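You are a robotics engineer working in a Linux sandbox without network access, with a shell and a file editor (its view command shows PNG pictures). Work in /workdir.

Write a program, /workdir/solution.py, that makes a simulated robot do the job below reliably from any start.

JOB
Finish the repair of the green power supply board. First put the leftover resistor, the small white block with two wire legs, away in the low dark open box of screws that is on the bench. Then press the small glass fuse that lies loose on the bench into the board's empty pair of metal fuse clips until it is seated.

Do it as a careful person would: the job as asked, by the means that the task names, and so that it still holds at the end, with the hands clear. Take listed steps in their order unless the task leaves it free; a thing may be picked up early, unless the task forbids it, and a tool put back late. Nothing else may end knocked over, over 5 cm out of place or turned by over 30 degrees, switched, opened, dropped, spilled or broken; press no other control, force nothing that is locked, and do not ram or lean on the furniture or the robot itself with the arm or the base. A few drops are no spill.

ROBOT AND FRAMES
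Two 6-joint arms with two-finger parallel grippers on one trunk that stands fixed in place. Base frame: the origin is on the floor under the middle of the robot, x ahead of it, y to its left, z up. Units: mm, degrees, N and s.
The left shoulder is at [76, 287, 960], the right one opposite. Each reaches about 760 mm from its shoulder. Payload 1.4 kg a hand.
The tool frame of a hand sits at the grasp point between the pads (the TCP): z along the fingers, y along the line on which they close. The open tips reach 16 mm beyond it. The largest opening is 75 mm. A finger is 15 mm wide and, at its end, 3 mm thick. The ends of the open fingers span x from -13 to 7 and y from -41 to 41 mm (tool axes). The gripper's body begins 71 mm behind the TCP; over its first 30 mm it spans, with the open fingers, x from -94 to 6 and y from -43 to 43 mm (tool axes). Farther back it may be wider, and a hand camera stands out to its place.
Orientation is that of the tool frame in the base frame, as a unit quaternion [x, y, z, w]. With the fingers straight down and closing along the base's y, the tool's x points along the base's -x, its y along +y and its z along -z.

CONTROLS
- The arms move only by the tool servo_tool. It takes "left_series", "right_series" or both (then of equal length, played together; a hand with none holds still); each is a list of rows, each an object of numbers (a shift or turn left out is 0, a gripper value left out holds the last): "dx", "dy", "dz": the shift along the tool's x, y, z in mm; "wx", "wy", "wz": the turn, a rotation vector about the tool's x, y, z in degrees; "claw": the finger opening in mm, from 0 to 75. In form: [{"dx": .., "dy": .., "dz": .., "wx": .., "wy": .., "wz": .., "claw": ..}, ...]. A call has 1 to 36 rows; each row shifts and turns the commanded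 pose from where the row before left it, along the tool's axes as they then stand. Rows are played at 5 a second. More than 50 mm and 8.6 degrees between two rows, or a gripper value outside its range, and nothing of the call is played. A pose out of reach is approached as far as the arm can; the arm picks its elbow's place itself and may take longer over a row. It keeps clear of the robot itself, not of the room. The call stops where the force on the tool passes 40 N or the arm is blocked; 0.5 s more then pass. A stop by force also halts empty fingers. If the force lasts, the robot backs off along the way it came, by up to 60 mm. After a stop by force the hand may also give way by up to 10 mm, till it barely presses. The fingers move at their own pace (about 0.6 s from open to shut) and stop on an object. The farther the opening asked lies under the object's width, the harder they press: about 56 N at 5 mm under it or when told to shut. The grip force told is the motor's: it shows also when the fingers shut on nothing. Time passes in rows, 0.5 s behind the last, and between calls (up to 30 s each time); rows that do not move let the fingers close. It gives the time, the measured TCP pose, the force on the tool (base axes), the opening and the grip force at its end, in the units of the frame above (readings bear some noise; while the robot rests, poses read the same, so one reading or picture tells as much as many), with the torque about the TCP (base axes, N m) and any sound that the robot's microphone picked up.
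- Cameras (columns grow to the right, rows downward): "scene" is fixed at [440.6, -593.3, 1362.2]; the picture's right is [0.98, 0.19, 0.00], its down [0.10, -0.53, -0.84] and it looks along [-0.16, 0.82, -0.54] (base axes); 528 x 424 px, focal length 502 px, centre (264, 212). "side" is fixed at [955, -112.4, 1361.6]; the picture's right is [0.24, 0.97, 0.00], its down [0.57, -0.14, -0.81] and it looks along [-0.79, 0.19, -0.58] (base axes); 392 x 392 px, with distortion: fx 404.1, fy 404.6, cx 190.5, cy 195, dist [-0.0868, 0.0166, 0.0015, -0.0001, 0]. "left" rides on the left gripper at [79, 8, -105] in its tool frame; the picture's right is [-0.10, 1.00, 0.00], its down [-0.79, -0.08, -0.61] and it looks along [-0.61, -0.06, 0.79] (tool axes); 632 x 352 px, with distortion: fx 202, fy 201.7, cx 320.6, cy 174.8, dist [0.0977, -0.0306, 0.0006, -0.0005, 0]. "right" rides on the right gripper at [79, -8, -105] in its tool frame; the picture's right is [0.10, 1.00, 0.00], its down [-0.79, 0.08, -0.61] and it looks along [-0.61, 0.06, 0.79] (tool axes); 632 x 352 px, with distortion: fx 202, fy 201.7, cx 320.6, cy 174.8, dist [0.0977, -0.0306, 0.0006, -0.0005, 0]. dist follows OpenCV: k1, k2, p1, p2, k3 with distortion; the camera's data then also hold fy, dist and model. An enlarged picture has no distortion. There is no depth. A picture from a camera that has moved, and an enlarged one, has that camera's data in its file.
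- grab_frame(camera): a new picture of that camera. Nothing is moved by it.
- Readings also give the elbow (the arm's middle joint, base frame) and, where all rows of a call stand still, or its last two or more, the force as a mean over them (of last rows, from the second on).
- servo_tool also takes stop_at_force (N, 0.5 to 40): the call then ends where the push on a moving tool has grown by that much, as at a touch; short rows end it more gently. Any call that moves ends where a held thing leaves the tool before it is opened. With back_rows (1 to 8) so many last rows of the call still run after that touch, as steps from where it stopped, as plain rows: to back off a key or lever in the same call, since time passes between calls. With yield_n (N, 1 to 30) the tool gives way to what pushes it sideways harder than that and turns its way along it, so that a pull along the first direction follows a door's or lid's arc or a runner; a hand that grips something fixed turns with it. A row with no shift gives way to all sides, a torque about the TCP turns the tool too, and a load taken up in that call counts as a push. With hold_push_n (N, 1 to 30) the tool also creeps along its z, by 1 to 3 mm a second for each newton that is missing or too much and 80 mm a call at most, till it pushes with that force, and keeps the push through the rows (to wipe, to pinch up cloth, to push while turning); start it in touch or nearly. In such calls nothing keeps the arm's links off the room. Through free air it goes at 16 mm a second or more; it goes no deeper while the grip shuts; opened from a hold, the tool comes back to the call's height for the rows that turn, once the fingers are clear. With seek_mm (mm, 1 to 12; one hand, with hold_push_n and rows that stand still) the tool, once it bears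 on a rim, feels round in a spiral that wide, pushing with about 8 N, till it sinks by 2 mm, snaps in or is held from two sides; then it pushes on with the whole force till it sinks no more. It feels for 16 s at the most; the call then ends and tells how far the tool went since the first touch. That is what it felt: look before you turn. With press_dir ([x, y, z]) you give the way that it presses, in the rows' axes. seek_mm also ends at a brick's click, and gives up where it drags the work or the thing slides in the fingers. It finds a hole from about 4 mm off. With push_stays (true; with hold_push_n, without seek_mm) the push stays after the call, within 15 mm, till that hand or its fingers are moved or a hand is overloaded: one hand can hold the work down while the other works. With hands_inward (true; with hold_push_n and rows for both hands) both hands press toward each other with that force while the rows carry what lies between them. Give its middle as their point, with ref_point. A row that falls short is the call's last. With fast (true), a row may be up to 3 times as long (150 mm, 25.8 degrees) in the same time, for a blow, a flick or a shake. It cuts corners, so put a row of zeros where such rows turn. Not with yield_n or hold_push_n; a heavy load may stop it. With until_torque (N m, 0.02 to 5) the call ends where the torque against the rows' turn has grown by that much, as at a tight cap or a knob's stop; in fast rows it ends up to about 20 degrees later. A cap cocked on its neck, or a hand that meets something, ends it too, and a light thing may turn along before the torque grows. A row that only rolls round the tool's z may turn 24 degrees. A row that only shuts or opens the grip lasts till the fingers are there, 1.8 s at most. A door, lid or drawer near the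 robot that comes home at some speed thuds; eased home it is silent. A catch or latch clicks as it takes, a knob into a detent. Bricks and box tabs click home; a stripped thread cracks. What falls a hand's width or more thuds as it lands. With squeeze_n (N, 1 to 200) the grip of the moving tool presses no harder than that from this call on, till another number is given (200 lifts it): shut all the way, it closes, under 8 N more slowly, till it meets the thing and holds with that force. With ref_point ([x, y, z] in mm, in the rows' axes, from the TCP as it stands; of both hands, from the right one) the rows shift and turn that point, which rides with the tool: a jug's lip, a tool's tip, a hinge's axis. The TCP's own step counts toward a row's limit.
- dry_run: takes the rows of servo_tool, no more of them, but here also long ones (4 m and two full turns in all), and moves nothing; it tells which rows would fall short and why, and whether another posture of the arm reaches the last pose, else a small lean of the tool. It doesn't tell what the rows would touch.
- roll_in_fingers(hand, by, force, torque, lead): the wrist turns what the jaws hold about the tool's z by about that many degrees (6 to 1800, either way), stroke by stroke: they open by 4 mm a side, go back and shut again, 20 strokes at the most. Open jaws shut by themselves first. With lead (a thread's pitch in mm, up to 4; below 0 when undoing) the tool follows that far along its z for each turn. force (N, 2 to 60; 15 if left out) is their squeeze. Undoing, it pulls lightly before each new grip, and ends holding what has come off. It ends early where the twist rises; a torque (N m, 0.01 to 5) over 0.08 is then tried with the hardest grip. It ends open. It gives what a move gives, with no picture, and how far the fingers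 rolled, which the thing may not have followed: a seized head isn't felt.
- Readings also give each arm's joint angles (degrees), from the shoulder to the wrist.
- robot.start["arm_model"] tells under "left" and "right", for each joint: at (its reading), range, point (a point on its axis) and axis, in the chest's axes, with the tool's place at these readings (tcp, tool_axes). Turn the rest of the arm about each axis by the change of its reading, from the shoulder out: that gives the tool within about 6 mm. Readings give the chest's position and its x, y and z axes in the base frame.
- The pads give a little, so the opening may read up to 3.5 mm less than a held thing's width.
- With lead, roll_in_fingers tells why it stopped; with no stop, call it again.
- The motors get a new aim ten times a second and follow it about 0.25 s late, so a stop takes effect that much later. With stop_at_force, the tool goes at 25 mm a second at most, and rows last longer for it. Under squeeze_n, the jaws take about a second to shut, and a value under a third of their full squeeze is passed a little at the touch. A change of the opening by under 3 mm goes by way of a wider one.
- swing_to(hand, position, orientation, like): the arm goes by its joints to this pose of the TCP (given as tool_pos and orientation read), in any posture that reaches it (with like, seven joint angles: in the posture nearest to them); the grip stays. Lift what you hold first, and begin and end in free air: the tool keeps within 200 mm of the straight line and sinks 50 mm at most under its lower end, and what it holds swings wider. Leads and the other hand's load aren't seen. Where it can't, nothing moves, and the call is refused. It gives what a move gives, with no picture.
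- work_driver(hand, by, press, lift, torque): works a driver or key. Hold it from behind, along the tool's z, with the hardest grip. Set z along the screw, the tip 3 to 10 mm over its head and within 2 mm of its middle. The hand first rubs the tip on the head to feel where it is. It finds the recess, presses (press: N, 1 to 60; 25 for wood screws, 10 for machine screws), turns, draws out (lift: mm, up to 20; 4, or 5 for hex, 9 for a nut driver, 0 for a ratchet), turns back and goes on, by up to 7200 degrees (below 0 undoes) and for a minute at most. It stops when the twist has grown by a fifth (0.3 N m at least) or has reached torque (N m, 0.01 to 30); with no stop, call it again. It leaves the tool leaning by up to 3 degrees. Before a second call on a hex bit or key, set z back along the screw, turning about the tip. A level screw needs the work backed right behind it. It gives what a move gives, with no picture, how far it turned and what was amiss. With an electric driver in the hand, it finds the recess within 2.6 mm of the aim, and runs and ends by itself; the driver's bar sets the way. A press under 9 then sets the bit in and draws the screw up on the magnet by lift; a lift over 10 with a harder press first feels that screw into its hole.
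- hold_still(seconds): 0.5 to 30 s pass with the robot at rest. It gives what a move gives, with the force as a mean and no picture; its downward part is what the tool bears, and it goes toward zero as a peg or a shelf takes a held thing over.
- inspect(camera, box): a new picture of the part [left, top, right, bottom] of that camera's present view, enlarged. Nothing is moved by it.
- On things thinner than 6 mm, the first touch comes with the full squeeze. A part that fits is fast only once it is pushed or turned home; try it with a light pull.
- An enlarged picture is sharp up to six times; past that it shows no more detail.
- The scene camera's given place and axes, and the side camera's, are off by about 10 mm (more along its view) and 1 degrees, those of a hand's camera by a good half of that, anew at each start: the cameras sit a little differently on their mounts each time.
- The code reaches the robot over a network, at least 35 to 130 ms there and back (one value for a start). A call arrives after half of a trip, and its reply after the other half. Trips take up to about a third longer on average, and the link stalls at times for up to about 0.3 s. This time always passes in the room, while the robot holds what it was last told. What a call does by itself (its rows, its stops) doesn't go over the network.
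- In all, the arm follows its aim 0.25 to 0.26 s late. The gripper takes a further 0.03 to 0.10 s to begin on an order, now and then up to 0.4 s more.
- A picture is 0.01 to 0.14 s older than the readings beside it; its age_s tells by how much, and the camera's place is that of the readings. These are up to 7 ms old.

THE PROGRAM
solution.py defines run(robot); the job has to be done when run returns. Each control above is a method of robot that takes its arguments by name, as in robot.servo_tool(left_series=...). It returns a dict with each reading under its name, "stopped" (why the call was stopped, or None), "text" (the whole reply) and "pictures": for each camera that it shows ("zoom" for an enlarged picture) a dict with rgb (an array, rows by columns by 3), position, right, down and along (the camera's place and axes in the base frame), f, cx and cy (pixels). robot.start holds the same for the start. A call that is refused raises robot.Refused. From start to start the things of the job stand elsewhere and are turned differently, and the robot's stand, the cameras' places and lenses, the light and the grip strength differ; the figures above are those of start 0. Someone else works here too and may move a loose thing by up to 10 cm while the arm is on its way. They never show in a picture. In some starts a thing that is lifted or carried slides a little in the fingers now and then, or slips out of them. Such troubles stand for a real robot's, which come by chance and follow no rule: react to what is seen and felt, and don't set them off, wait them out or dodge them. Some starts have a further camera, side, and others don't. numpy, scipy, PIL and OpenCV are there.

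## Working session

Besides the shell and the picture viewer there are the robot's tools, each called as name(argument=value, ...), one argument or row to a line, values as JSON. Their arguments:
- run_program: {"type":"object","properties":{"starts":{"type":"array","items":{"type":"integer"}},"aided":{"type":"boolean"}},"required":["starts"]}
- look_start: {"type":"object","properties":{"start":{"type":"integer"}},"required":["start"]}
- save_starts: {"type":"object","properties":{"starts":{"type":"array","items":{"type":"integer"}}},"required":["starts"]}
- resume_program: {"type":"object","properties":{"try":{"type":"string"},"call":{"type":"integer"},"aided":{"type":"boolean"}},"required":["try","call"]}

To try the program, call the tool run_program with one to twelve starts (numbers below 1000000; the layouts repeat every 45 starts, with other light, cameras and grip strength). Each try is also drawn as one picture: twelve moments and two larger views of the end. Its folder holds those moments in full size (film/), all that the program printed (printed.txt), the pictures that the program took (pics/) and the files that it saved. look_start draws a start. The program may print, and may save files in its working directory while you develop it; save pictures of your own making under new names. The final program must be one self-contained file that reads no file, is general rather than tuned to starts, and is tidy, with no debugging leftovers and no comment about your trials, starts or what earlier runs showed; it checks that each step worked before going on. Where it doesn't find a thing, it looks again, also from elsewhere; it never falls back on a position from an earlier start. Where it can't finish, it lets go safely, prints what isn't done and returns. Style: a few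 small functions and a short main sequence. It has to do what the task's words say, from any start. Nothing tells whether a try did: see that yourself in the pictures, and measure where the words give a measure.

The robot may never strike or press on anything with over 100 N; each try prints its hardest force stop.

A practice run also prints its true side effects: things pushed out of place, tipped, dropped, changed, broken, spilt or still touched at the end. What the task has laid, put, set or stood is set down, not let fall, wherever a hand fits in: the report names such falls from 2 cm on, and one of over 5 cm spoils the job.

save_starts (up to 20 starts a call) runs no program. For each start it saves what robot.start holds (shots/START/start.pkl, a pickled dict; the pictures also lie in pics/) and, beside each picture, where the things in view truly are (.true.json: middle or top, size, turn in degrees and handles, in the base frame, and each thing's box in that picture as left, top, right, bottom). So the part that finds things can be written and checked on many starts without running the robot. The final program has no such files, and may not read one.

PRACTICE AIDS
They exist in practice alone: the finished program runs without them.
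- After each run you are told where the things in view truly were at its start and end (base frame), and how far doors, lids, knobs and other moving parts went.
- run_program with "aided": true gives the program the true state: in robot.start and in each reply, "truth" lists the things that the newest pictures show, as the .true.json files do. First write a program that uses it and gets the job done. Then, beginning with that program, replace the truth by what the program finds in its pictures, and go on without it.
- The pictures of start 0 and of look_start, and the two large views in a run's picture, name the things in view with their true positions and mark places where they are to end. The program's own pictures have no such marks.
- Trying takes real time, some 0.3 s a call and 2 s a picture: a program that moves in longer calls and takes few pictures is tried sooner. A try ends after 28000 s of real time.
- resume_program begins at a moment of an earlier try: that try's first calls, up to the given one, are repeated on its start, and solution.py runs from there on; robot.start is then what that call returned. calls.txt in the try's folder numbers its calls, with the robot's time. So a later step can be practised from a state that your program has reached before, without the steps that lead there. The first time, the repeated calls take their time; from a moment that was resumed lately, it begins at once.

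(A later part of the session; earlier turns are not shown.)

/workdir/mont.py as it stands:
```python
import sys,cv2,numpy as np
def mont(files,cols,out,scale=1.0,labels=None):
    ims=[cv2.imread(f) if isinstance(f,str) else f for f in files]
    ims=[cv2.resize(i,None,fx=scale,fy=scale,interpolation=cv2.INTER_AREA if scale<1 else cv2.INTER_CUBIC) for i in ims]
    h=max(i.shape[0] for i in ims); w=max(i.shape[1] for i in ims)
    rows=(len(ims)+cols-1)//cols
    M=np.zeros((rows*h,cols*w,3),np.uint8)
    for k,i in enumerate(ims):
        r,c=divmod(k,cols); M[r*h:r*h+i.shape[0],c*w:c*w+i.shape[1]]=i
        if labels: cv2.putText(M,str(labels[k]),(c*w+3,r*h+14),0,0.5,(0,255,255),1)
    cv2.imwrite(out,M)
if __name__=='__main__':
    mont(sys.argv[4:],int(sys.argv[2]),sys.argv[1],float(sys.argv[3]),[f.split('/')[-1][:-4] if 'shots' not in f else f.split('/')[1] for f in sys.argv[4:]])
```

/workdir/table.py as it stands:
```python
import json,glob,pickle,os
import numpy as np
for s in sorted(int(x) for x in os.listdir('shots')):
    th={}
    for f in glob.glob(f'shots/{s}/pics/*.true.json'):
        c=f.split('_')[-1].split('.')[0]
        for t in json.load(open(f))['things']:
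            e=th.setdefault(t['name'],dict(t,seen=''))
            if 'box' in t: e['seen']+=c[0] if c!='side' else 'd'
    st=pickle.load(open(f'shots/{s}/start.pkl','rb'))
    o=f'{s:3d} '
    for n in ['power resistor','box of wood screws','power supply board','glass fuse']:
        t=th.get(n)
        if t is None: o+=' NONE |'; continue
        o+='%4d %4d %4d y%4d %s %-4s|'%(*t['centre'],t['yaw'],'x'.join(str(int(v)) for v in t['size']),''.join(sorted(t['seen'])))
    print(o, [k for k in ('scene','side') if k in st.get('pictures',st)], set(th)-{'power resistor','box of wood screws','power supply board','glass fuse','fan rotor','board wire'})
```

```bash
cd /workdir; cat src/c_board.py src/d_arm.py src/hooks.py src/x4.py; cat tr.sh
```

```text
# The pale solder dots of the circuit board. Origin: between the clips on the board's face; x along the fuse.
DOTS = np.array([
    (-69.01, 37.78), (-67.37, 8.94), (-65.59, 41.50), (-64.01, 7.64), (-61.47, 6.22), (-58.21, 41.44),
    (-53.56, 41.05), (-51.36, 3.81), (-45.99, 34.40), (-45.70, 32.06), (-44.92, -5.70), (-44.60, 67.30),
    (-43.28, 99.27), (-42.27, 81.76), (-38.54, 18.47), (-38.24, 99.28), (-37.96, 83.41), (-37.93, 30.43),
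    (-24.98, 103.16), (-23.62, 107.62), (-18.95, -5.12), (-18.50, 18.49), (-11.18, 88.06), (-8.39, 13.06),
    (-4.01, 98.60), (-3.14, -3.57), (6.34, 19.24), (13.49, 85.17), (14.38, 79.29), (23.40, 28.85),
    (25.37, 42.99), (25.84, 6.38), (27.44, 11.98), (27.89, 37.60), (28.56, 92.16), (28.74, 68.09),
    (29.80, 107.14), (30.49, -2.76), (31.22, 97.99), (32.56, 65.22), (33.10, 72.69), (33.37, 14.04),
    (40.08, 23.12)])
BOARD_MIDDLE = frame(place=(-14, 52, 0))
BOARD_HEIGHT = BENCH + 35


def mapped(warp, points):
    return cv2.perspectiveTransform(np.array(points, float).reshape(1, -1, 2), warp)[0]


def round_dots(view, plane, size):
    """The pixels of small pale discs on a plane."""
    image, warp = view.flat(plane, size, 5)
    shade = blur(np.log(image[..., 0] + 8), .8)
    disc = np.float32(5.25 - np.hypot(*np.mgrid[-8:9, -8:9])).clip(0, 1)
    like = np.pad(cv2.matchTemplate(shade, disc, cv2.TM_CCOEFF_NORMED), 8)
    y, x = np.nonzero((like == cv2.dilate(like, np.ones((7, 7)))) & (like > .7) & (blur(shade, 2) - blur(shade, 6) > .06))
    peaks = [p + (before - after) / (2 * (before + after) - 4 * like[y, x] - 1e-9) for p, before, after in (
        (x, like[y, x - 1], like[y, x + 1]), (y, like[y - 1, x], like[y + 1, x]))]
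    return mapped(warp, np.transpose(peaks)[np.argsort(-like[y, x])[:90]]) if len(x) else np.zeros((0, 2))


def match_dots(seen, most_turn, most_shift):
    """Which of DOTS are which of the seen points, by the similarity that explains most of them."""
    known, found = DOTS @ [1, 1j], seen @ [1, 1j]
    i, j = np.nonzero(np.triu(abs(abs(known[:, None] - known) - 27) < 17))
    k, m = np.nonzero(abs(abs(found[:, None] - found) - 29) < 20)
    factors = (found[m] - found[k]) / (known[j] - known[i])[:, None]
    u, v = np.nonzero((abs(abs(factors) - 1) < .08) & (abs(np.angle(factors, deg=True)) <= most_turn))
    shifts = found[k[v]] - factors[u, v] * known[i[u]]
    placed = (factors[u, v, None] * known + shifts[:, None])[abs(shifts) < most_shift]
    if not len(placed):
        return [], []
    gaps, nearest = cKDTree(seen).query(np.dstack([placed.real, placed.imag]), distance_upper_bound=1.5)
    best = (1 - (gaps / 1.5) ** 2).clip(0).sum(1).argmax()
    return np.nonzero(gaps[best] < 1.5)[0], nearest[best][gaps[best] < 1.5]


def fit_board(view, guess, most_turn=10, most_shift=25):
    """The pose of the clips from the board's dots, and how many dots agree with it."""
    board, size = guess, (175, 155) if most_turn < 90 else (240, 240)
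    for _ in range(2):
        pixels = round_dots(view, board @ BOARD_MIDDLE, size)
        if len(pixels) < 6:
            return guess, 0
        i, j = match_dots(mapped(inv((view.matrix @ board)[:, [0, 1, 3]]), pixels), most_turn, most_shift)
        for gate in (1.5, 1, .6, .35):
            if len(i) < 6:
                return guess, 0
            _, spin, shift = cv2.solvePnP(np.c_[DOTS[i], np.zeros(len(i))], pixels[j], view.lens, None,
                                          flags=cv2.SOLVEPNP_SQPNP)
            spin, shift = cv2.solvePnPRefineLM(np.c_[DOTS[i], np.zeros(len(i))], pixels[j], view.lens, None, spin, shift)
            board = view.camera @ frame(cv2.Rodrigues(spin)[0], shift.ravel())
            seen = mapped(inv((view.matrix @ board)[:, [0, 1, 3]]), pixels)
            i, j = np.nonzero(norm(DOTS[:, None] - seen, axis=2) < gate)
        if board[2, 2] < .97:
            return guess, 0
        most_turn, most_shift, size = 3, 3, (175, 155)
    return board, len(i)


def green_patch(red, green, blue, inside):
    return blur(green > 1.2 * red + .01, 30) - .05


# ---------------------------------------------------------------- moving

def told_camera(picture):
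    axes = Rotation.from_matrix(np.transpose([picture[key] for key in ('right', 'down', 'along')]))
    return frame(axes.as_matrix(), picture['position'])


class Arm:
    JOINTS = [0, 1, 3, 4, 5, 6]

    def __init__(self, robot, side):
        self.robot, self.side = robot, side
        self.model = {key: np.array(value, float) for key, value in robot.start['arm_model'][side].items()}
        self.chest = np.array(robot.start['chest position'])
        self.picture = robot.start['pictures'][side]
        self.read(robot.start)
        self.told_mount = self.mount = inv(self.pose) @ told_camera(self.picture)

    def read(self, reply):
        self.pose = frame(Rotation.from_quat(reply[self.side + '_orientation']).as_matrix(),
                          reply[self.side + '_tool_pos'])
        self.joints = np.array(reply[self.side + '_joint angles'])[self.JOINTS]
        self.opening = reply[self.side + '_opening']
        return reply

    def look(self, point, zoom):
        """An enlarged picture about a point."""
        picture = self.picture
        lens = np.array([[picture['f'], 0, picture['cx']], [0, picture['f'], picture['cy']], [0, 0, 1]])
        ray = at(inv(self.pose @ self.mount), point)
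        ray[2] = max(ray[2], .6 * norm(ray[:2]))
        middle = cv2.projectPoints(ray[None], np.zeros(3), np.zeros(3), lens, np.array(picture['dist']))[0].ravel()
        size = np.array(picture['rgb'].shape[1::-1])
        half = size / zoom / 2
        middle = middle.clip(half, size - half)
        reply = self.robot.inspect(camera=self.side, box=np.r_[middle - half, middle + half].tolist())
        self.pose = told_camera(reply['pictures']['zoom']) @ inv(self.told_mount)
        return View(reply['pictures']['zoom'], self.pose @ self.mount)

    def forward(self, joints):
        """The tool's pose at these joint angles."""
        model = self.model
        rotation, place = model['tool_axes'].T, model['tcp']
        for i, angle in reversed(list(zip(self.JOINTS, joints))):
            swing = cv2.Rodrigues(unit(model['axis'][i]) * np.radians(angle - model['at'][i]))[0]
            rotation, place = swing @ rotation, swing @ (place - model['point'][i]) + model['point'][i]
        return frame(rotation, place + self.chest)

    def solve(self, place, yaw, lean, point=TIP, lean_weight=.02, roll_weight=.03):
        """Joints that put a point of the hand at a place, as near as they can to a heading and lean."""
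        def misfit(joints):
            pose = self.forward(joints)
            facing = turn(z=-yaw) @ pose[:3, :3] @ DOWN
            roll, pitch, twist = Rotation.from_matrix(facing).as_euler('XYZ', degrees=True)
            return np.r_[at(pose, point) - place, roll_weight * roll, lean_weight * (pitch + lean), twist]

        low, high = self.model['range'][self.JOINTS].T
        swivel = np.degrees(np.arctan2(*(place - self.model['point'][0])[1::-1]))
        wrist, sense = np.clip((swivel - yaw + 180) % 360 - 180, -100, 100), self.model['axis'][0, 2]
        result = least_squares(misfit, [sense * swivel, 50, 50, 65, 90, sense * wrist], bounds=(low + 5, high - 5),
                               max_nfev=40)
        return result.x, norm(result.fun)

    def play(self, poses, claw=None, **options):
        rows = []
        for before, after in zip([self.pose] + poses, poses):
            step = inv(before) @ after
            rows.append(dict(zip(('dx', 'dy', 'dz', 'wx', 'wy', 'wz'), map(float, np.r_[at(step), angles(step[:3, :3])]))))
            if claw is not None:
                rows[-1]['claw'] = claw
        for first in range(0, len(rows), 36):
            reply = self.read(self.robot.servo_tool(**{self.side + '_series': rows[first:first + 36]}, **options))
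            if reply['stopped']:
                break
        return reply

    def move(self, goal, pace=25, **options):
        """Go straight to a pose, pace mm a row."""
        shift, spin = at(goal) - at(self.pose), angles(goal[:3, :3] @ self.pose[:3, :3].T)
        count = int(max(norm(shift) / pace, norm(spin) / 6)) + 1
        return self.play([frame(turn(*spin * part) @ self.pose[:3, :3], at(self.pose) + shift * part)
                          for part in np.linspace(0, 1, count + 1)[1:]], **options)

    def shift(self, offset, **options):
        return self.move(frame(place=offset) @ self.pose, **options)

    def travel(self, joints, **options):
        """Go to a posture joint by joint, never lower than its lower end."""
        goal = self.forward(joints)
        for count in range(1, 80):
            poses = [self.forward(step) for step in np.linspace(self.joints, joints, count + 1)[1:]]
            for pose in poses:
                pose[2, 3] = max(pose[2, 3], min(goal[2, 3], self.pose[2, 3]))
            steps = [inv(before) @ after for before, after in zip([self.pose] + poses, poses)]
            if all(norm(at(step)) < 35 and norm(angles(step[:3, :3])) < 8 for step in steps):
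                break
        return self.play(poses, **options)


import pickle, sys, time
np.set_printoptions(precision=1, suppress=True, linewidth=200)
LOG=[];TRUTH={};TAG=['']
_out=open('trace.txt','w')
def say(*a):
    print(*a,file=_out,flush=True)
def save():
    pickle.dump(LOG,open('log.pkl','wb'))
_read=Arm.read
def read(self,reply):
    self.reply=reply;self.F=np.array(reply[self.side+'_ft_force'])
    for t in reply.get('truth') or []: TRUTH[t['name']]=t
    return _read(self,reply)
Arm.read=read
class Spy:
    def __init__(s,r): s.r=r
    def __getattr__(s,n): return getattr(s.r,n)
    def inspect(s,**k): s.last=s.r.inspect(**k);return s.last
_look=Arm.look
def look(self,point,zoom):
    if not isinstance(self.robot,Spy): self.robot=Spy(self.robot)
    v=_look(self,point,zoom);r=self.robot.last
    for t in r.get('truth') or []: TRUTH[t['name']]=t
    LOG.append(dict(tag=sys._getframe(1).f_code.co_name+'_'+self.side+TAG[0],cam=self.side,pic=r['pictures']['zoom'],pose=self.pose,camera=v.camera,w=self.opening,truth=r.get('truth'),zoom=zoom,point=point,clock=self.reply['clock']))
    say('  look',len(LOG)-1,LOG[-1]['tag'],np.array(point),zoom)
    return v
Arm.look=look
_play=Arm.play
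def play(self,poses,claw=None,**o):
    p0=at(self.pose);r=_play(self,poses,claw,**o)
    extra=[l for l in r['text'].split('\n') if not l.startswith(('left_','right_','chest','clock','truth')) and 'joints allow' not in l and l.strip()]
    say('  play t%.1f'%r['clock'],self.side[0],len(poses),'d',at(poses[-1])-p0,'got',at(self.pose)-p0,'tip',at(self.pose,TIP),'F',self.F,'w',self.opening,claw,o or '',r['stopped'] or '',' '.join(extra)[:300])
    return r
Arm.play=play
def calibrate(arm):
    out = 1 if arm.side == 'left' else -1
    for y in (430, 330, 500):
        arm.travel(arm.solve(np.array([410, out*y, 885.]), 0, 0)[0], claw=55)
        view = arm.look(at(arm.pose, TIP), 5)
        model = shape(finger_shape(arm.opening))
        tips, mark = view.fit(model, arm.pose @ frame(place=TIP), 16, 22, (0, 0, 2))
        tips, mark = view.fit(model, tips, 1, 2, (0, 0, 1))
        say('cal', mark, at(inv(arm.pose)@tips)-TIP)
        if mark > .78:
            arm.mount = frame(place=TIP) @ inv(tips) @ view.camera
            return
    raise Trouble('cal')

def locate(arm, model, y):
    arm.travel(arm.solve(np.array([390, y, 970.]), 0, 10)[0], claw=75)
    wide = arm.look((440, y, BENCH), 2)
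    height = BENCH + (2.6 if model is FUSE else 4.5)
    best=(None,0)
    for spot in spots(wide, height, lone_speck, 4):
        view = arm.look(spot, 6)
        thing, mark = view.fit(model, frame(place=spot), 9, 25, (0, 5, 90))
        say('cand', at(thing), heading(thing), mark)
        if mark>best[1]: best=(thing,mark)
        if mark > .45: break
    return best[0]

def board_find(arm):
    wide = arm.look((470, -40, BOARD_HEIGHT), 1.5)
    spot = spots(wide, BOARD_HEIGHT, green_patch, 1)[0]
    view = arm.look(spot, 3.5)
    board, n = fit_board(view, frame(place=spot) @ inv(BOARD_MIDDLE), 180, 150)
    say('board', spot, at(board), heading(board), n, angles(turn(z=-heading(board))@board[:3,:3]))
    return board

def near(yaw, ref): return ref + (yaw - ref + 90) % 180 - 90
def press(arm, force, seconds, **o):
    return arm.play([arm.pose]*int(5*seconds), hold_push_n=force, press_dir=[float(v) for v in -arm.pose[2,:3]], **o)
def tf():
    t=TRUTH.get('glass fuse');return t and (t['centre'],t['yaw'],t['tilt'])

def on_level(view, pose, height):
    ray = at(pose) - view.eye
    return frame(turn(z=heading(pose)), view.eye + ray*(height - view.eye[2])/ray[2])
def lower(arm, error, gap):
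    for _ in range(30):
        e=error()
        if -e[2]<gap: return e
        arm.shift(np.r_[.6*e[:2], -np.clip((-e[2]-gap)/4,3,12)])
def lift(arm,h):
    goal=arm.pose[2,3]+h
    for _ in range(8):
        if arm.pose[2,3]>goal-4: break
        arm.shift((0,0,np.clip(goal-arm.pose[2,3],8,50)))
def run(robot):
  try:
    LEAN=20
    A=Arm(robot,'right');L=Arm(robot,'left')
    L.travel(L.solve(np.array([250,400,1000.]),0,0)[0])
    if A.pose[2,3]<950: A.shift((-60,0,70))
    calibrate(A)
    fuse=locate(A,FUSE,-170)
    board=board_find(A)
    yaw=near(heading(fuse),90);bench=BENCH
    A.travel(A.solve(at(fuse)*(1,1,0)+(0,0,BENCH+65),yaw,LEAN)[0],claw=20)
    def see_fuse(r=5):
        nonlocal fuse
        d=A.pose[2,3]-bench
        view=A.look(at(fuse),4 if r>10 else 6)
        f,mark=view.fit(FUSE if d>35 else BARE_FUSE,fuse,r,15,(0,6,10));fuse=on_level(view,f,bench+2.6)
        e=at(fuse,(0,0,-2.6))+turn(z=yaw)@(-3,0,0)-at(A.pose,TIP)
        say('fuse',at(fuse),'zfit %.1f'%f[2,3],'yaw %.1f'%near(heading(fuse),yaw),'%.2f'%mark,'e',e@turn(z=yaw))
        return e
    see_fuse(25);yaw=near(heading(fuse),yaw)
    A.travel(A.solve(at(fuse)+(0,0,45),yaw,LEAN)[0])
    for k in range(3):
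        lower(A,see_fuse,12 if k==0 else 4)
        press(A,3,2);bench=at(A.pose,TIP)[2]
        e=see_fuse(8)@turn(z=yaw)
        if abs(e[0])<1.2 and abs(e[1])<3: break
        lift(A,20)
    f=fuse.copy()
    A.play([A.pose]*6,claw=0,squeeze_n=20)
    held=inv(A.pose)@f;held[1,3]=0
    say('held0',at(held),tf())
    A.look(at(fuse),6)
    lift(A,25)
    def inhand():
        view=A.look(at(A.pose@held),6)
        f,mark=view.fit(BARE_FUSE,A.pose@held,3,0,(0,6,2));h=inv(A.pose)@f
        say('held',at(h),h[:3,0]*57.3,'%.2f'%mark,tf(),A.reply['right_grasp_force'])
    inhand()
    view=A.look(at(A.pose@held),6)
    f,mark=view.fit(BARE_FUSE,A.pose@held,3,0,(0,6,2));f=on_level(view,f,at(A.pose,TIP)[2]+2.6);f[:3,:3]=(A.pose@held)[:3,:3];held=inv(A.pose)@f
    say('held1',at(held))
    lift(A,80)
    opts=[(A.solve(at(board)+(0,0,50),heading(board)+f,LEAN),heading(board)+f) for f in (0,180)];say(opts)
    (q,e),yaw=min(opts,key=lambda o:o[0][1]+abs(o[0][0][5])/300)
    A.travel(A.solve(at(board)+(0,0,75),yaw,LEAN)[0])
    point=at(held)
    def see(r=25):
        nonlocal board,yaw
        view=A.look(at(board,(0,22,0)),2.2)
        board,n=fit_board(view,board,10,r);yaw=near(heading(board),yaw)
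        say('board n',n,'fuse@board',at(inv(board)@A.pose@held),(inv(board)@A.pose@held)[:3,0]*57.3,'tip',at(inv(board)@A.pose,TIP),'tilt',board[:2,2]*57.3)
        return -turn(z=heading(board))@at(inv(board)@A.pose,point)
    see(40);A.travel(A.solve(at(board,(0,0,50)),yaw,LEAN,point)[0]);inhand()
    lower(A,see,8.5);inhand()
    A.play([A.pose]*3,claw=12);see();A.look(at(board),6);say(tf())
    lift(A,25);see();A.look(at(board),6);say(tf())
    A.play([A.pose]*3,claw=0);point=TIP
    lower(A,see,9.5)
    for f in (2,5,8,12,16,22):
        press(A,f,2);see();A.look(at(board),6);say(tf())
    press(A,2,2)
    lift(A,25);A.play([A.pose]*3,claw=30);see();A.look(at(board),6);say(tf())
    A.play([A.pose]*3,claw=12);point=at(held);lower(A,see,8);A.play([A.pose]*6,claw=0,squeeze_n=20);see();say(tf())
    for k in range(5): A.shift((0,0,4));see();say(tf())
    A.look(at(board),6);A.play([A.pose]*3,claw=12)
    lift(A,40)
  finally: save()
#!/bin/bash
# tr.sh RUNDIR : compact trace
grep -v '^  look' $1/trace.txt | sed "s/, 'press_dir[^}]*//; s/ None//; s/'hold_push_n'/push/; s/^  play //" | cut -c1-${2:-200}
```

```bash
cd /workdir; cat src/find_old.py; ls runs | tail -30; ./tr.sh runs/019_start0 190 | head -130
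```

```text
def find(view, model):
    """The pose of the fuse, the resistor or the box on the bench, or None."""
    if model is BOX:
        guesses = [frame(turn(z=yaw), spot + 22 * UP) for spot in spots(view, BENCH + 30, dark_patch, 3)
                   for yaw in (0, 60, 120)]
        fits = [view.fit(model, guess, 22, 20, (5, 5, 35)) for guess in guesses]
    else:
        height = BENCH + (2.6 if model is FUSE else 4.5)
        fits = [view.fit(model, frame(place=spot), 9, 22, (0, 5, 90)) for spot in spots(view, height, lone_speck, 6)]
    return max(fits, key=lambda found: found[1], default=(None, 0))


003_start3
004_start0
005_start27
006_start0
007_start0
008_start11
009_start0
010_start1
010_start11
010_start25
010_start3
010_start31
010_start4
010_start5
010_start7
010_start8
010_start9
011_start0
012_start0
013_start0
014_start0
014_start3
014_start7
015_start0
015_start3
016_start0
017_start0
017_start7
018_start0
019_start0
t2.6 l 10 d [  7.2 287.   -6.8] got [  8.6 289.4  -6.3] tip [ 251.3  402.4 1000.5] F [6.1 0.4 3.8] w 75.0   
t6.0 r 14 d [ 154.4 -359.5 -122.6] got [ 153.8 -359.4 -118.1] tip [ 409.4 -430.   889.5] F [-9.8  3.1 -1.3] w 55.1 55   
cal 0.881587411593454 [-9.3  2.8  7.6]
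t8.6 r 9 d [-22.2 259.9  81.8] got [-20.4 260.5  77.1] tip [ 391.7 -169.3  965.3] F [ 0.1 -1.  -0.6] w 75.0 75   
cand [ 446.1 -176.6  792.4] -93.09303376251268 0.46257334586423693
board [462. -84. 815.] [511.2 -52.1 821.9] 37.472831474677164 30 [-1.6 -2.5 -0. ]
t12.1 r 11 d [  50.8   -6.2 -120. ] got [  51.9   -8.4 -112.1] tip [ 447.5 -179.   852.9] F [-0.5 -0.2  1.5] w 19.7 20   
fuse [ 442.4 -177.4  782.6] zfit 796.5 yaw 89.0 0.52 e [ -1.6   4.5 -72.9]
t13.0 r 1 d [ -3.3   2.1 -25.4] got [ -5.4  -0.  -30. ] tip [ 440.1 -179.5  823. ] F [-5.8 -1.6 -0.9] w 19.7   
fuse [ 440.2 -176.7  782.6] zfit 788.8 yaw 89.0 0.50 e [ -0.4  -0.6 -43. ]
t13.9 r 1 d [ 0.3 -0.3 -7.7] got [ 4.2  1.  -2.9] tip [ 444.  -178.2  820. ] F [0.3 0.2 1. ] w 19.7   
fuse [ 440.6 -176.6  782.6] zfit 788.7 yaw 88.9 0.51 e [ -1.5   2.8 -40. ]
t14.8 r 1 d [-1.7 -0.8 -7. ] got [-1.1 -0.3 -6.7] tip [ 442.3 -178.5  813.3] F [-0.9 -0.5  0.4] w 19.7   
fuse [ 440.4 -177.4  782.6] zfit 790.0 yaw 89.1 0.48 e [ -1.3   1.5 -33.2]
t15.6 r 1 d [-0.9 -0.8 -5.3] got [-0.6 -0.9 -4.8] tip [ 441.3 -179.9  808.4] F [-0.1 -0.5  2.1] w 19.7   
fuse [ 440.5 -178.   782.6] zfit 791.7 yaw 89.0 0.43 e [ -1.1   0.2 -28. ]
t16.5 r 1 d [-0.1 -0.7 -4. ] got [ 0.1 -0.8 -4. ] tip [ 440.8 -180.7  804. ] F [-0.9  0.3  1.5] w 19.7   
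fuse [ 440.5 -178.1  782.6] zfit 794.5 yaw 88.0 0.39 e [ -0.4  -0.4 -23.8]
t17.4 r 1 d [ 0.3 -0.3 -3. ] got [ 1.5  0.2 -3.1] tip [ 441.6 -180.4  800.7] F [-0.4 -0.4  2.2] w 19.7   
fuse [ 440.7 -178.   782.6] zfit 792.7 yaw 87.0 0.38 e [ -0.8   0.1 -20.6]
t18.3 r 1 d [-0.1 -0.4 -3. ] got [-0.  -0.5 -2.9] tip [ 440.8 -180.7  797.7] F [-1.1  0.   2. ] w 19.7   
fuse [ 440.5 -178.   782.6] zfit 793.8 yaw 87.1 0.46 e [ -0.3  -0.5 -17.8]
t19.1 r 1 d [ 0.3 -0.2 -3. ] got [ 1.8  0.1 -2.9] tip [ 441.9 -180.5  794.9] F [-0.4  0.4  1.3] w 19.7   
fuse [ 440.4 -178.6  782.6] zfit 791.9 yaw 87.3 0.46 e [ -1.    0.7 -14.7]
t20.0 r 1 d [-0.4 -0.6 -3. ] got [-0.  -0.4 -2.6] tip [ 441.  -181.   792.1] F [2.8 1.6 1.5] w 19.7   
fuse [ 440.4 -178.5  782.6] zfit 792.0 yaw 87.3 0.46 e [ -0.5   0.  -12.1]
t21.0 r 1 d [-0.  -0.3 -3. ] got [ 0.6 -0.1 -2.4] tip [ 441.  -181.1  789.7] F [0.  0.3 1. ] w 19.7   
fuse [ 440.6 -178.5  782.6] zfit 793.7 yaw 87.2 0.45 e [-0.3 -0.3 -9.6]
t23.8 r 10 d [0. 0. 0.] got [ 0.7  0.  -8.3] tip [ 440.9 -181.1  781.3] F [0.  1.6 6.1] w 19.7 {push: 3}  
fuse [ 440.7 -180.2  783.9] zfit 786.9 yaw 87.6 0.43 e [-2.2 -0.7  0.2]
t24.7 r 1 d [ 0.  0. 20.] got [-6.5 -1.7  2.5] tip [ 433.  -182.9  783.6] F [-3.1  0.3 -3. ] w 19.7   
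t25.4 r 1 d [ 0.   0.  17.5] got [ 0.3 -0.1 16.8] tip [ 433.3 -183.   800.4] F [ 0.4  0.4 -4.3] w 19.7   
fuse [ 440.4 -178.5  783.9] zfit 787.4 yaw 88.2 0.38 e [  1.7  -7.6 -18.9]
t26.3 r 1 d [ 4.6  1.  -3.7] got [8.  2.5 4.3] tip [ 441.2 -180.5  804.5] F [-4.1 -1.6  0.9] w 19.7   
fuse [ 440.2 -179.4  783.9] zfit 793.3 yaw 89.0 0.42 e [ -2.    0.4 -23.1]
t27.2 r 1 d [-0.3 -1.2 -4.8] got [ 2.7 -0.6 -1. ] tip [ 443.4 -180.9  803.4] F [0.8 0.6 1.5] w 19.7   
fuse [ 440.7 -180.2  783.9] zfit 793.3 yaw 89.4 0.41 e [ -2.3   1.9 -22.2]
t28.1 r 1 d [-1.2 -1.4 -4.5] got [-1.4 -1.6 -4.8] tip [ 441.3 -182.5  798.7] F [0.5 0.5 1.7] w 19.7   
fuse [ 440.7 -180.3  783.9] zfit 794.3 yaw 88.1 0.47 e [ -0.5  -0.1 -17.5]
t28.9 r 1 d [ 0.1 -0.3 -3.4] got [ 1.5  0.3 -2.9] tip [ 442.1 -182.4  795.9] F [-0.2  1.1  2.2] w 19.7   
fuse [ 440.9 -180.2  783.9] zfit 793.7 yaw 87.7 0.46 e [ -0.9   0.9 -14.6]
t29.8 r 1 d [-0.5 -0.6 -3. ] got [ 0.1 -0.3 -3.2] tip [ 441.8 -182.5  792.7] F [-0.7  0.2  3.1] w 19.7   
fuse [ 440.6 -180.   783.9] zfit 793.2 yaw 87.8 0.46 e [ -0.4   0.5 -11.5]
t30.6 r 1 d [-0.3 -0.2 -3. ] got [ 1.3  0.  -2.5] tip [ 442.4 -182.5  790.3] F [-1.1 -0.1  1. ] w 19.7   
fuse [ 441.1 -179.3  783.9] zfit 788.5 yaw 89.6 0.44 e [ 0.4  0.7 -9. ]
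t31.5 r 1 d [-0.4  0.2 -3. ] got [ 0.6  0.3 -3.1] tip [ 442.3 -182.3  787.1] F [0.1 0.  3.6] w 19.7   
fuse [ 440.5 -180.1  783.9] zfit 787.8 yaw 88.5 0.46 e [-0.5  1.  -5.5]
t32.4 r 1 d [-0.6 -0.3 -3. ] got [-1.2 -1.  -2.6] tip [ 440.3 -183.7  784.2] F [-0.3  1.2  0.9] w 19.7   
fuse [ 440.7 -179.9  783.9] zfit 787.6 yaw 87.2 0.43 e [ 0.7 -0.8 -2.7]
t35.0 r 10 d [0. 0. 0.] got [ 1.4  0.3 -2.6] tip [ 441.3 -183.2  781.4] F [0.1 0.4 4.9] w 19.7 {push: 3}  
fuse [ 440.8 -180.2  784. ] zfit 786.2 yaw 87.2 0.44 e [-0.2 -0.1  0.1]
t37.7 r 6 d [0. 0. 0.] got [ 5.8  1.  -0.6] tip [ 446.8 -181.8  780.6] F [-1.4 -0.1  4.8] w 4.2 0 {'squeeze_n': 20}  
held0 [ 4.6  0.  13.6] ([447.0, -179.0, 783.0], -89.0, 3)
t38.7 r 2 d [ 0.  0. 25.] got [-13.3  -4.1   4.5] tip [ 432.1 -186.1  785.1] F [ 0.1  0.3 -2.9] w 4.2   
t39.5 r 1 d [ 0.   0.  20.5] got [ 3.6  0.7 23.3] tip [ 435.9 -185.3  808.3] F [-0.9  0.3 -2.6] w 4.2   
held [ 3.6 -0.7 13. ] [ 54.4   3.2 -17.6] 0.28 ([437.0, -182.0, 809.0], -89.0, 6) 23.9
held1 [ 2.5 -0.7 14.6]
t40.8 r 3 d [ 0.  0. 50.] got [-0.4 -1.1 50.2] tip [ 434.6 -186.1  858.6] F [-0.2  0.5 -2.3] w 4.2   
t41.8 r 2 d [ 0.   0.  29.8] got [ 0.8  0.9 28.9] tip [ 435.4 -185.2  887.5] F [-1.4  0.2 -3.5] w 4.2   
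[((array([28.5, 50.4, 53. , 56.9, 87. , -8.4]), np.float64(1.7467023464399226e-13)), np.float64(37.472831474677164)), ((array([  7.2,  70.4,  63.6,  83. ,   7. , 113. ]), np.float64(28.04543
t43.8 r 7 d [ 74.8 131.9   9.5] got [ 76.5 131.1  22.8] tip [513.2 -52.6 910.1] F [-11.5  -6.4  -3.2] w 4.2   
board n 28 fuse@board [ 12.1 -15.8  93.7] [-57.3   1.6  -0.6] tip [  8.2 -15.2  90.9] tilt [-2.7 -1.4]
t45.0 r 2 d [-16.9   6.6 -44.3] got [-18.3   5.5 -54.1] tip [494.4 -47.  856.1] F [12.3  4.9  0.3] w 4.2   
held [ 3.2  0.8 15. ] [ 55.9   0.1 -12.7] 0.25 ([499.0, -53.0, 853.0], -141.0, 3) 23.5
board n 26 fuse@board [ 0.9 -0.5 39. ] [-57.2   1.9   2.2] tip [-3.1  0.2 36.5] tilt [-2.8 -1.4]
t46.0 r 1 d [-0.6 -0.1 -7.6] got [ 0.1 -0.4 -7.2] tip [494.2 -46.9 848.8] F [6.1 4.1 0.3] w 4.2   
board n 25 fuse@board [ 0.6 -0.5 31.8] [-57.2   1.9   2.1] tip [-3.3  0.2 29.2] tilt [-2.7 -1.4]
t46.9 r 1 d [-0.5  0.  -5.8] got [-0.1  0.8 -4.2] tip [494.  -46.  844.6] F [7.7 4.2 1.2] w 4.2   
board n 22 fuse@board [ 0.7 -0.  27.6] [-57.2   1.9   2.1] tip [-3.2  0.7 25. ] tilt [-2.8 -1.5]
t47.7 r 1 d [-0.4 -0.3 -4.8] got [ 0.3  0.2 -4.4] tip [494.2 -45.9 840.1] F [4.8 2.4 0.5] w 4.2   
board n 21 fuse@board [ 1.1  0.  23.3] [-57.2   1.9   1.9] tip [-2.9  0.7 20.7] tilt [-2.8 -1.5]
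t48.6 r 1 d [-0.5 -0.4 -3.7] got [-0.6 -0.6 -4. ] tip [493.4 -46.4 836. ] F [ 4.6  0.9 -0.5] w 4.2   
board n 21 fuse@board [ 0.3  0.2 19.3] [-57.2   1.9   1.9] tip [-3.7  0.9 16.7] tilt [-2.7 -1.5]
t49.5 r 1 d [-0.1 -0.2 -3. ] got [ 0.4 -0.1 -1.8] tip [493.7 -46.4 834.1] F [4.3 1.5 0. ] w 4.2   
board n 20 fuse@board [ 0.7  0.1 17.3] [-57.2   1.9   1.8] tip [-3.2  0.8 14.7] tilt [-2.7 -1.5]
t50.4 r 1 d [-0.3 -0.3 -3. ] got [-0.4 -0.7 -3.6] tip [493.3 -46.6 830.6] F [3.6 1.2 0.2] w 4.2   
board n 20 fuse@board [ 0.1  0.3 13.7] [-57.2   1.9   1.8] tip [-3.9  1.  11.1] tilt [-2.7 -1.5]
t51.2 r 1 d [ 0.1 -0.2 -3. ] got [-0.1 -0.5 -2.3] tip [492.9 -46.9 827.9] F [ 2.7  1.7 -0.1] w 4.2   
board n 20 fuse@board [-0.4  0.4 11. ] [-57.2   1.9   1.8] tip [-4.4  1.1  8.4] tilt [-2.7 -1.5]
t52.1 r 1 d [ 0.3 -0.  -3. ] got [ 0.7 -0.1 -1.2] tip [493.5 -46.8 826.2] F [4.9 2.1 1.1] w 4.2   
board n 20 fuse@board [0.1 0.1 9.4] [-57.2   1.9   1.6] tip [-3.8  0.8  6.8] tilt [-2.7 -1.5]
t53.1 r 1 d [-0.  -0.1 -3. ] got [ 1.1 -0.5 -1.8] tip [494.5 -47.  824.2] F [0.5 0.3 0.9] w 4.2   
board n 19 fuse@board [ 0.8 -0.4  7.6] [-57.3   2.    1.4] tip [-3.1  0.3  4.9] tilt [-2.6 -1.5]
held [ 2.6  0.5 14.6] [ 52.6   1.3 -22.6] 0.31 ([499.0, -53.0, 821.0], -141.0, 2) 23.6
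t55.0 r 3 d [0. 0. 0.] got [-0.8 -0.6 -0.2] tip [493.6 -47.4 823.9] F [-2.8 -1.8 -0.4] w 12.2 12   
board n 19 fuse@board [-0.1 -0.7  7.4] [-57.2   2.    1.6] tip [-4.  -0.1  4.8] tilt [-2.7 -1.5]
([499.0, -54.0, 819.0], -140.0, 0)
t56.2 r 2 d [ 0.  0. 25.] got [-2.4 -1.5 14.5] tip [491.  -49.  838.3] F [-3.1 -1.5 -3.3] w 12.2   
t56.9 r 1 d [ 0.   0.  10.5] got [ 0.9  0.2 10.3] tip [491.9 -48.8 848.6] F [-2.1 -1.5 -2.1] w 12.2   
board n 26 fuse@board [-2.4 -0.3 31.7] [-57.2   2.    2.7] tip [-6.4  0.4 29.2] tilt [-2.7 -1.5]
([499.0, -54.0, 819.0], -140.0, 0)
t58.9 r 3 d [0. 0. 0.] got [ 0.9 -0.3  2.5] tip [492.8 -49.  850.6] F [ 3.   1.9 -0.5] w 0.9 0   
board n 26 fuse@board [-1.7 -0.8 33.6] [-57.2   2.    2.6] tip [-5.7 -0.1 31.1] tilt [-2.8 -1.5]
t59.7 r 1 d [ 2.7  2.2 -5.4] got [4.1 2.  4.1] tip [497.  -46.9 854.6] F [-10.5  -6.3  -2.2] w 0.9   
board n 26 fuse@board [ 2.9 -1.7 38.3] [-57.2   2.    1.7] tip [-1.1 -1.  35.7] tilt [-2.7 -1.6]
t60.6 r 1 d [ 0.2  0.9 -6.5] got [2.9 2.5 0.6] tip [500.  -44.2 855.1] F [3.4 1.4 1.4] w 0.9   
board n 26 fuse@board [ 6.7 -2.4 38.9] [-57.3   2.    0.8] tip [ 2.8 -1.7 36.2] tilt [-2.7 -1.6]
t61.4 r 1 d [-2.  -0.2 -6.7] got [ -4.3  -2.1 -13.2] tip [495.4 -46.4 841.8] F [1.4 0.  0.3] w 0.9   
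board n 23 fuse@board [ 1.8 -1.4 25.4] [-57.2   2.    1.7] tip [-2.2 -0.7 22.8] tilt [-2.7 -1.6]
t62.3 r 1 d [ 0.8  1.1 -3.3] got [1.3 0.3 0. ] tip [496.6 -45.8 841.8] F [0.6 0.6 0.6] w 0.9   
board n 24 fuse@board [ 3.2 -1.6 25.5] [-57.2   2.    1.3] tip [-0.7 -0.9 22.8] tilt [-2.7 -1.6]
t63.2 r 1 d [ 0.   0.7 -3.3] got [ 1.8  1.9 -0.3] tip [498.4 -43.5 841.2] F [1.1 0.4 2.6] w 0.9   
board n 24 fuse@board [ 5.9 -1.1 25.4] [-57.3   2.    0.8] tip [ 2.  -0.5 22.8] tilt [-2.6 -1.6]
t64.1 r 1 d [-1.1 -0.5 -3.3] got [-0.5 -0.1 -3.4] tip [497.6 -43.7 838. ] F [1.1 0.4 1.7] w 0.9   
board n 23 fuse@board [ 5.1 -0.9 21.8] [-57.3   1.9   0.9] tip [ 1.2 -0.3 19.2] tilt [-2.7 -1.6]
t64.9 r 1 d [-0.7 -0.3 -3. ] got [-1.2  0.1 -3.4] tip [496.3 -43.6 834.5] F [7.7 1.9 1.8] w 0.9   
board n 23 fuse@board [ 3.9 -0.1 17.6] [-57.3   1.9   1.1] tip [ 0.   0.5 15. ] tilt [-2.7 -1.6]
t65.8 r 1 d [ 0.2 -0.3 -3. ] got [ 0.6 -0.1 -1.5] tip [496.6 -43.4 832.5] F [4.4 1.8 1.6] w 0.9   
board n 21 fuse@board [ 4.6 -0.  15.9] [-57.3   1.9   0.9] tip [ 0.7  0.6 13.3] tilt [-2.7 -1.6]
t66.7 r 1 d [-0.1 -0.5 -3. ] got [ 0.1 -0.8 -3. ] tip [496.6 -44.3 829.2] F [2.3 1.7 1.5] w 0.9   
board n 21 fuse@board [ 4.1  0.  13.1] [-57.3   1.9   0.9] tip [ 0.2  0.7 10.4] tilt [-2.7 -1.6]
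t67.5 r 1 d [ 0.1 -0.4 -3. ] got [ 0.1  0.2 -2.9] tip [496.3 -44.  826.2] F [2.7 1.4 3.1] w 0.9   heard: snap
board n 20 fuse@board [3.8 0.1 9.8] [-57.3   1.9   0.8] tip [-0.1  0.8  7.1] tilt [-2.6 -1.6]
t70.2 r 10 d [0. 0. 0.] got [ 0.2 -0.   0.1] tip [496.1 -44.  825.8] F [3.2 1.1 3.7] w 0.9 {push: 2}  
board n 20 fuse@board [3.6 0.2 9.8] [-57.3   1.9   0.8] tip [-0.3  0.9  7.1] tilt [-2.6 -1.6]
([498.0, -54.0, 819.0], -140.0, 0)
t72.9 r 10 d [0. 0. 0.] got [ 0.2 -0.1 -0.2] tip [496.1 -44.2 825.2] F [4.1 1.9 7.3] w 0.9 {push: 5}  
board n 20 fuse@board [3.6 0.2 9.7] [-57.3   1.9   0.8] tip [-0.3  0.9  7. ] tilt [-2.6 -1.6]
([498.0, -54.0, 819.0], -140.0, 0)
t75.6 r 10 d [0. 0. 0.] got [ 0.3 -0.1 -0.5] tip [496.2 -44.2 824.7] F [5.  3.  8.5] w 0.9 {push: 8}  
board n 20 fuse@board [3.5 0.2 9.7] [-57.3   1.9   0.7] tip [-0.4  0.9  7. ] tilt [-2.6 -1.6]
([498.0, -54.0, 819.0], -140.0, 0)
t78.3 r 10 d [0. 0. 0.] got [-0.2  0.1 -0.7] tip [496.  -44.1 824.1] F [ 3.5  1.3 13.9] w 0.9 {push: 12}  
board n 19 fuse@board [3.5 0.2 9.6] [-57.3   1.9   0.3] tip [-0.3  0.9  6.9] tilt [-2.5 -1.6]
([498.0, -54.0, 819.0], -140.0, 0)
t81.0 r 10 d [0. 0. 0.] got [ 0.4 -0.3 -0.7] tip [496.4 -44.3 823. ] F [-1.7 -1.2 15.8] w 0.9 {push: 16}  
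board n 19 fuse@board [3.6 0.2 9.5] [-57.3   1.9  -0.3] tip [-0.3  0.9  6.8] tilt [-2.4 -1.6]
([498.0, -54.0, 819.0], -140.0, 0)
t83.8 r 10 d [0. 0. 0.] got [ 0.3 -0.4 -1.3] tip [496.5 -44.3 821.8] F [-1.8 -0.5 20.7] w 0.9 {push: 22}  
board n 19 fuse@board [3.6 0.2 9.5] [-57.3   2.   -0.6] tip [-0.3  0.8  6.8] tilt [-2.4 -1.6]
```

View /workdir/start0/pics/000_scene.png

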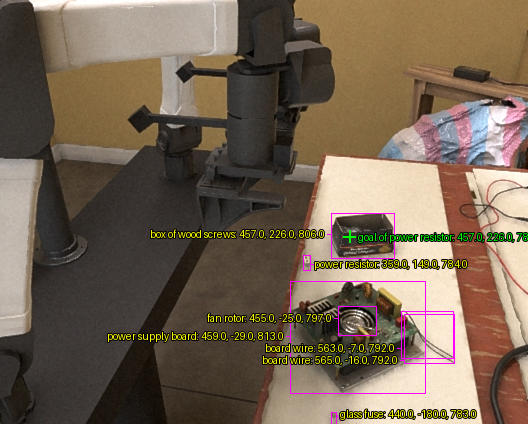

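```bash
cd /workdir; python table.py 2>/dev/null | head -50; cat show.py show2.py
```

```text
  0  359  149  784 y 105 54x10x9 dlrs| 457  226  806 y-160 112x72x52 dlrs| 459  -29  813 y  40 152x146x67 dlrs| 440 -180  783 y -90 20x5x5 s   | ['scene', 'side'] set()
  1  424   61  784 y 142 54x10x9 dlrs| 579  188  806 y -82 112x72x52 dlrs| 587  -22  813 y  55 152x146x67 dlrs| 490 -180  783 y -90 20x5x5 ds  | ['scene', 'side'] set()
  2  306   55  784 y 178 54x10x9 dlrs| 408  285  806 y  94 112x72x52 dlrs| 485   24  813 y  32 152x146x67 dlrs| 390 -130  783 y -90 20x5x5 s   | ['scene', 'side'] set()
  3  394  272  784 y  31 54x10x9 dls | 539  266  806 y 171 112x72x52 dlrs| 440   13  813 y 146 152x146x67 dlrs| 440 -130  783 y -90 20x5x5 rs  | ['scene', 'side'] {'right bench drawer', 'air gun hose', 'mobile phone', 'iron cord'}
  4  327   90  784 y -28 54x10x9 dlrs| 446  220  806 y 145 112x72x52 dlrs| 469  -74  813 y -23 152x146x67 dlrs| 390 -230  783 y -90 20x5x5 d   | ['scene', 'side'] {'air gun hose', 'left bench drawer'}
  5  366  280  784 y  81 54x10x9 dlrs| 506  357  806 y-170 112x72x52 dlrs| 454    4  813 y -18 152x146x67 dlrs| NONE | ['scene', 'side'] {'left bench drawer'}
  6  314  213  784 y -25 54x10x9 dlrs| 474  270  806 y  81 112x72x52 dlrs| 478   40  813 y 163 152x146x67 dlrs| NONE | ['scene', 'side'] {'left bench drawer'}
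  7  325  159  784 y-170 54x10x9 dlrs| 365  267  806 y 169 112x72x52 dlrs| 475   -9  813 y 112 152x146x67 dlrs| NONE | ['scene', 'side'] {'left bench drawer'}
  8  439  238  784 y  77 54x10x9 dlrs| 549  280  806 y  64 112x72x52 dlrs| 549  -18  813 y -89 152x146x67 dlrs| NONE | ['scene', 'side'] set()
  9  517  134  784 y-108 54x10x9 dls | 557  250  806 y  56 112x72x52 dlrs| 459   -2  813 y -94 152x146x67 dlrs| NONE | ['scene', 'side'] set()
 10  462  145  784 y  10 54x10x9 dlrs| 573  282  806 y 155 112x72x52 drs | 464    2  813 y-128 152x146x67 dlrs| 440 -130  783 y -90 20x5x5 r   | ['scene', 'side'] {'right bench drawer', 'mobile phone', 'air gun hose', 'iron cord', 'charging plug'}
 11  373  214  784 y -70 54x10x9 dlrs| 443  247  806 y -90 112x72x52 dlrs| 371    5  813 y -54 152x146x67 dlrs| 390 -180  783 y -90 20x5x5 ls  | ['scene', 'side'] {'left bench drawer'}
 12  365   96  784 y  71 54x10x9 dlrs| 532  143  806 y  13 112x72x52 dlrs| 532  -33  813 y  95 152x146x67 dlrs| NONE | ['scene', 'side'] set()
 13  458  185  784 y 104 54x10x9 dlrs| 565  244  806 y -91 112x72x52 dlrs| 457  -66  813 y -91 152x146x67 dlrs| 490 -180  783 y -90 20x5x5 d   | ['scene', 'side'] set()
 14  423  261  784 y-103 54x10x9 dlrs| 555  148  806 y  -8 112x72x52 dlrs| 414  -56  813 y -17 152x146x67 dlrs| 440 -180  783 y -90 20x5x5 s   | ['scene', 'side'] set()
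 15  475  218  784 y 107 54x10x9 dlrs| 585  343  806 y 110 112x72x52 dlrs| 477   25  813 y -10 152x146x67 dlrs| 490 -130  783 y -90 20x5x5 s   | ['scene', 'side'] set()
 16  312  196  784 y-143 54x10x9 dlrs| 423  159  806 y-175 112x72x52 dlrs| 488   12  813 y-103 152x146x67 dlrs| NONE | ['scene', 'side'] set()
 17  420  171  784 y  72 54x10x9 dlrs| 443  323  806 y 178 112x72x52 dlrs| 509   -6  813 y-158 152x146x67 dlrs| 440 -130  783 y -90 20x5x5 s   | ['scene', 'side'] {'left bench drawer'}
 18  391   58  784 y-162 54x10x9 dlrs| 464  292  806 y-163 112x72x52 dlrs| 454  -71  813 y 170 152x146x67 dlrs| 440 -180  783 y -90 20x5x5 d   | ['scene', 'side'] set()
 19  389  166  784 y-150 54x10x9 dlrs| 543  229  806 y 124 112x72x52 drs | 527  -53  813 y  -8 152x146x67 dlrs| 440 -180  783 y -90 20x5x5 d   | ['scene', 'side'] set()
 20  366  117  784 y  31 54x10x9 dlrs| 548  267  806 y 113 112x72x52 dlrs| 461    6  813 y-177 152x146x67 dlrs| NONE | ['scene', 'side'] set()
 21  329  281  784 y  78 54x10x9 dls | 542  257  806 y -34 112x72x52 dlrs| 451  -18  813 y  70 152x146x67 dlrs| 390 -180  783 y -90 20x5x5 r   | ['scene', 'side'] {'right bench drawer', 'left bench drawer', 'mobile phone', 'air gun hose', 'iron cord', 'charging plug'}
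 22  366  137  784 y-174 54x10x9 dlrs| 504  236  806 y  25 112x72x52 dlrs| 481  -95  813 y-140 152x146x67 dlrs| NONE | ['scene', 'side'] set()
 23  361  164  784 y -49 54x10x9 dlrs| 510  147  806 y  -7 112x72x52 dlrs| 516    0  813 y  80 152x146x67 dlrs| NONE | ['scene', 'side'] set()
 24  432  201  784 y  81 54x10x9 dlrs| 560  135  806 y -54 112x72x52 dlrs| 481  -34  813 y-167 152x146x67 dlrs| NONE | ['scene', 'side'] set()
 25  389  -21  784 y -53 54x10x9 dlrs| 492  240  806 y  57 112x72x52 dlrs| 556  -58  813 y  92 152x146x67 dlrs| NONE | ['scene', 'side'] set()
 26  413  180  784 y-169 54x10x9 dlrs| 593  167  806 y -26 112x72x52 dls | 442  -64  813 y  19 152x146x67 dlrs| 440 -180  783 y -90 20x5x5 d   | ['scene', 'side'] set()
 27  327   99  784 y  56 54x10x9 dlrs| 414  249  806 y 136 112x72x52 dlrs| 401  -50  813 y -17 152x146x67 dlrs| 390 -180  783 y -90 20x5x5 ls  | ['scene', 'side'] {'left bench drawer'}
 28  441   76  784 y -73 54x10x9 dlrs| 471  197  806 y -95 112x72x52 dlrs| 584  -54  813 y  -9 152x146x67 dlrs| 490 -230  783 y -90 20x5x5 s   | ['scene', 'side'] set()
 29  373  208  784 y 179 54x10x9 dlrs| 552  139  806 y  44 112x72x52 dlrs| 497  -54  813 y-173 152x146x67 dlrs| 440 -180  783 y -90 20x5x5 ds  | ['scene', 'side'] set()
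 30  361  224  784 y-134 54x10x9 dlrs| 512  219  806 y 167 112x72x52 dlrs| 403  -57  813 y  83 152x146x67 dlrs| 440 -180  783 y -90 20x5x5 d   | ['scene', 'side'] set()
 31  376  -40  784 y  87 54x10x9 dlrs| 576   75  806 y  39 112x72x52 dls | 488 -107  814 y -73 152x146x67 dlrs| NONE | ['scene', 'side'] set()
 32  301  199  784 y  49 54x10x9 dlrs| 527  153  806 y  29 112x72x52 dlrs| 467  -22  813 y-108 152x146x67 dlrs| 390 -230  783 y -90 20x5x5 s   | ['scene', 'side'] {'left bench drawer'}
 33  359  227  784 y -10 54x10x9 dlrs| 516  226  806 y -22 112x72x52 dlrs| 497  -57  813 y  64 152x146x67 dlrs| 390 -180  783 y -90 20x5x5 l   | ['scene', 'side'] set()
 34  455  166  784 y -60 54x10x9 dlrs| 507  322  806 y-167 112x72x52 dlrs| 518    6  813 y 107 152x146x67 dlrs| NONE | ['scene', 'side'] set()
 35  405  212  784 y 116 54x10x9 dlrs| 503  228  806 y  13 112x72x52 dlrs| 556  -38  813 y-139 152x146x67 dlrs| 490 -180  783 y -90 20x5x5 s   | ['scene', 'side'] set()
 36  451   69  784 y 161 54x10x9 dlrs| 483  224  806 y-171 112x72x52 dlrs| 508  -53  813 y -84 152x146x67 dlrs| 490 -230  783 y -90 20x5x5 s   | ['scene', 'side'] set()
 37  397  200  784 y -61 54x10x9 dlrs| 537  152  806 y-145 112x72x52 dlrs| 463  -26  813 y-125 152x146x67 dlrs| 440 -180  783 y -90 20x5x5 s   | ['scene', 'side'] set()
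 38  351   81  784 y -71 54x10x9 dlrs| 536  167  806 y-174 112x72x52 dlrs| 505   -7  813 y  -7 152x146x67 dlrs| 440 -130  783 y -90 20x5x5 ds  | ['scene', 'side'] set()
 39  416  225  784 y  46 54x10x9 dlrs| 585  253  806 y 157 112x72x52 drs | 431  -57  813 y-155 152x146x67 dlrs| 440 -180  783 y -90 20x5x5 s   | ['scene', 'side'] set()
import sys,pickle,re,numpy as np
from mont import mont
L=pickle.load(open(sys.argv[1]+'/log.pkl','rb'))
S=[(i,l) for i,l in enumerate(L) if 'pic' in l and re.search(sys.argv[2],l['tag'])]
mont([np.ascontiguousarray(l['pic']['rgb'][...,::-1]) for i,l in S],int(sys.argv[3]),'v/a.png',float(sys.argv[4]) if len(sys.argv)>4 else 1,[f"{i} {l['tag']}" for i,l in S])
import sys,pickle,re,glob,numpy as np
from mont import mont
S=[]
for d in sorted(glob.glob(sys.argv[1]),key=lambda s:int(s.split('start')[-1])):
    L=pickle.load(open(d+'/log.pkl','rb'))
    S+=[(d.split('start')[-1]+':'+str(i),l) for i,l in enumerate(L) if 'pic' in l and re.search(sys.argv[2],l['tag'])]
mont([np.ascontiguousarray(l['pic']['rgb'][...,::-1]) for i,l in S],int(sys.argv[3]),'v/a.png',float(sys.argv[4]) if len(sys.argv)>4 else 1,[f"{i} {l['tag']}" for i,l in S])
```

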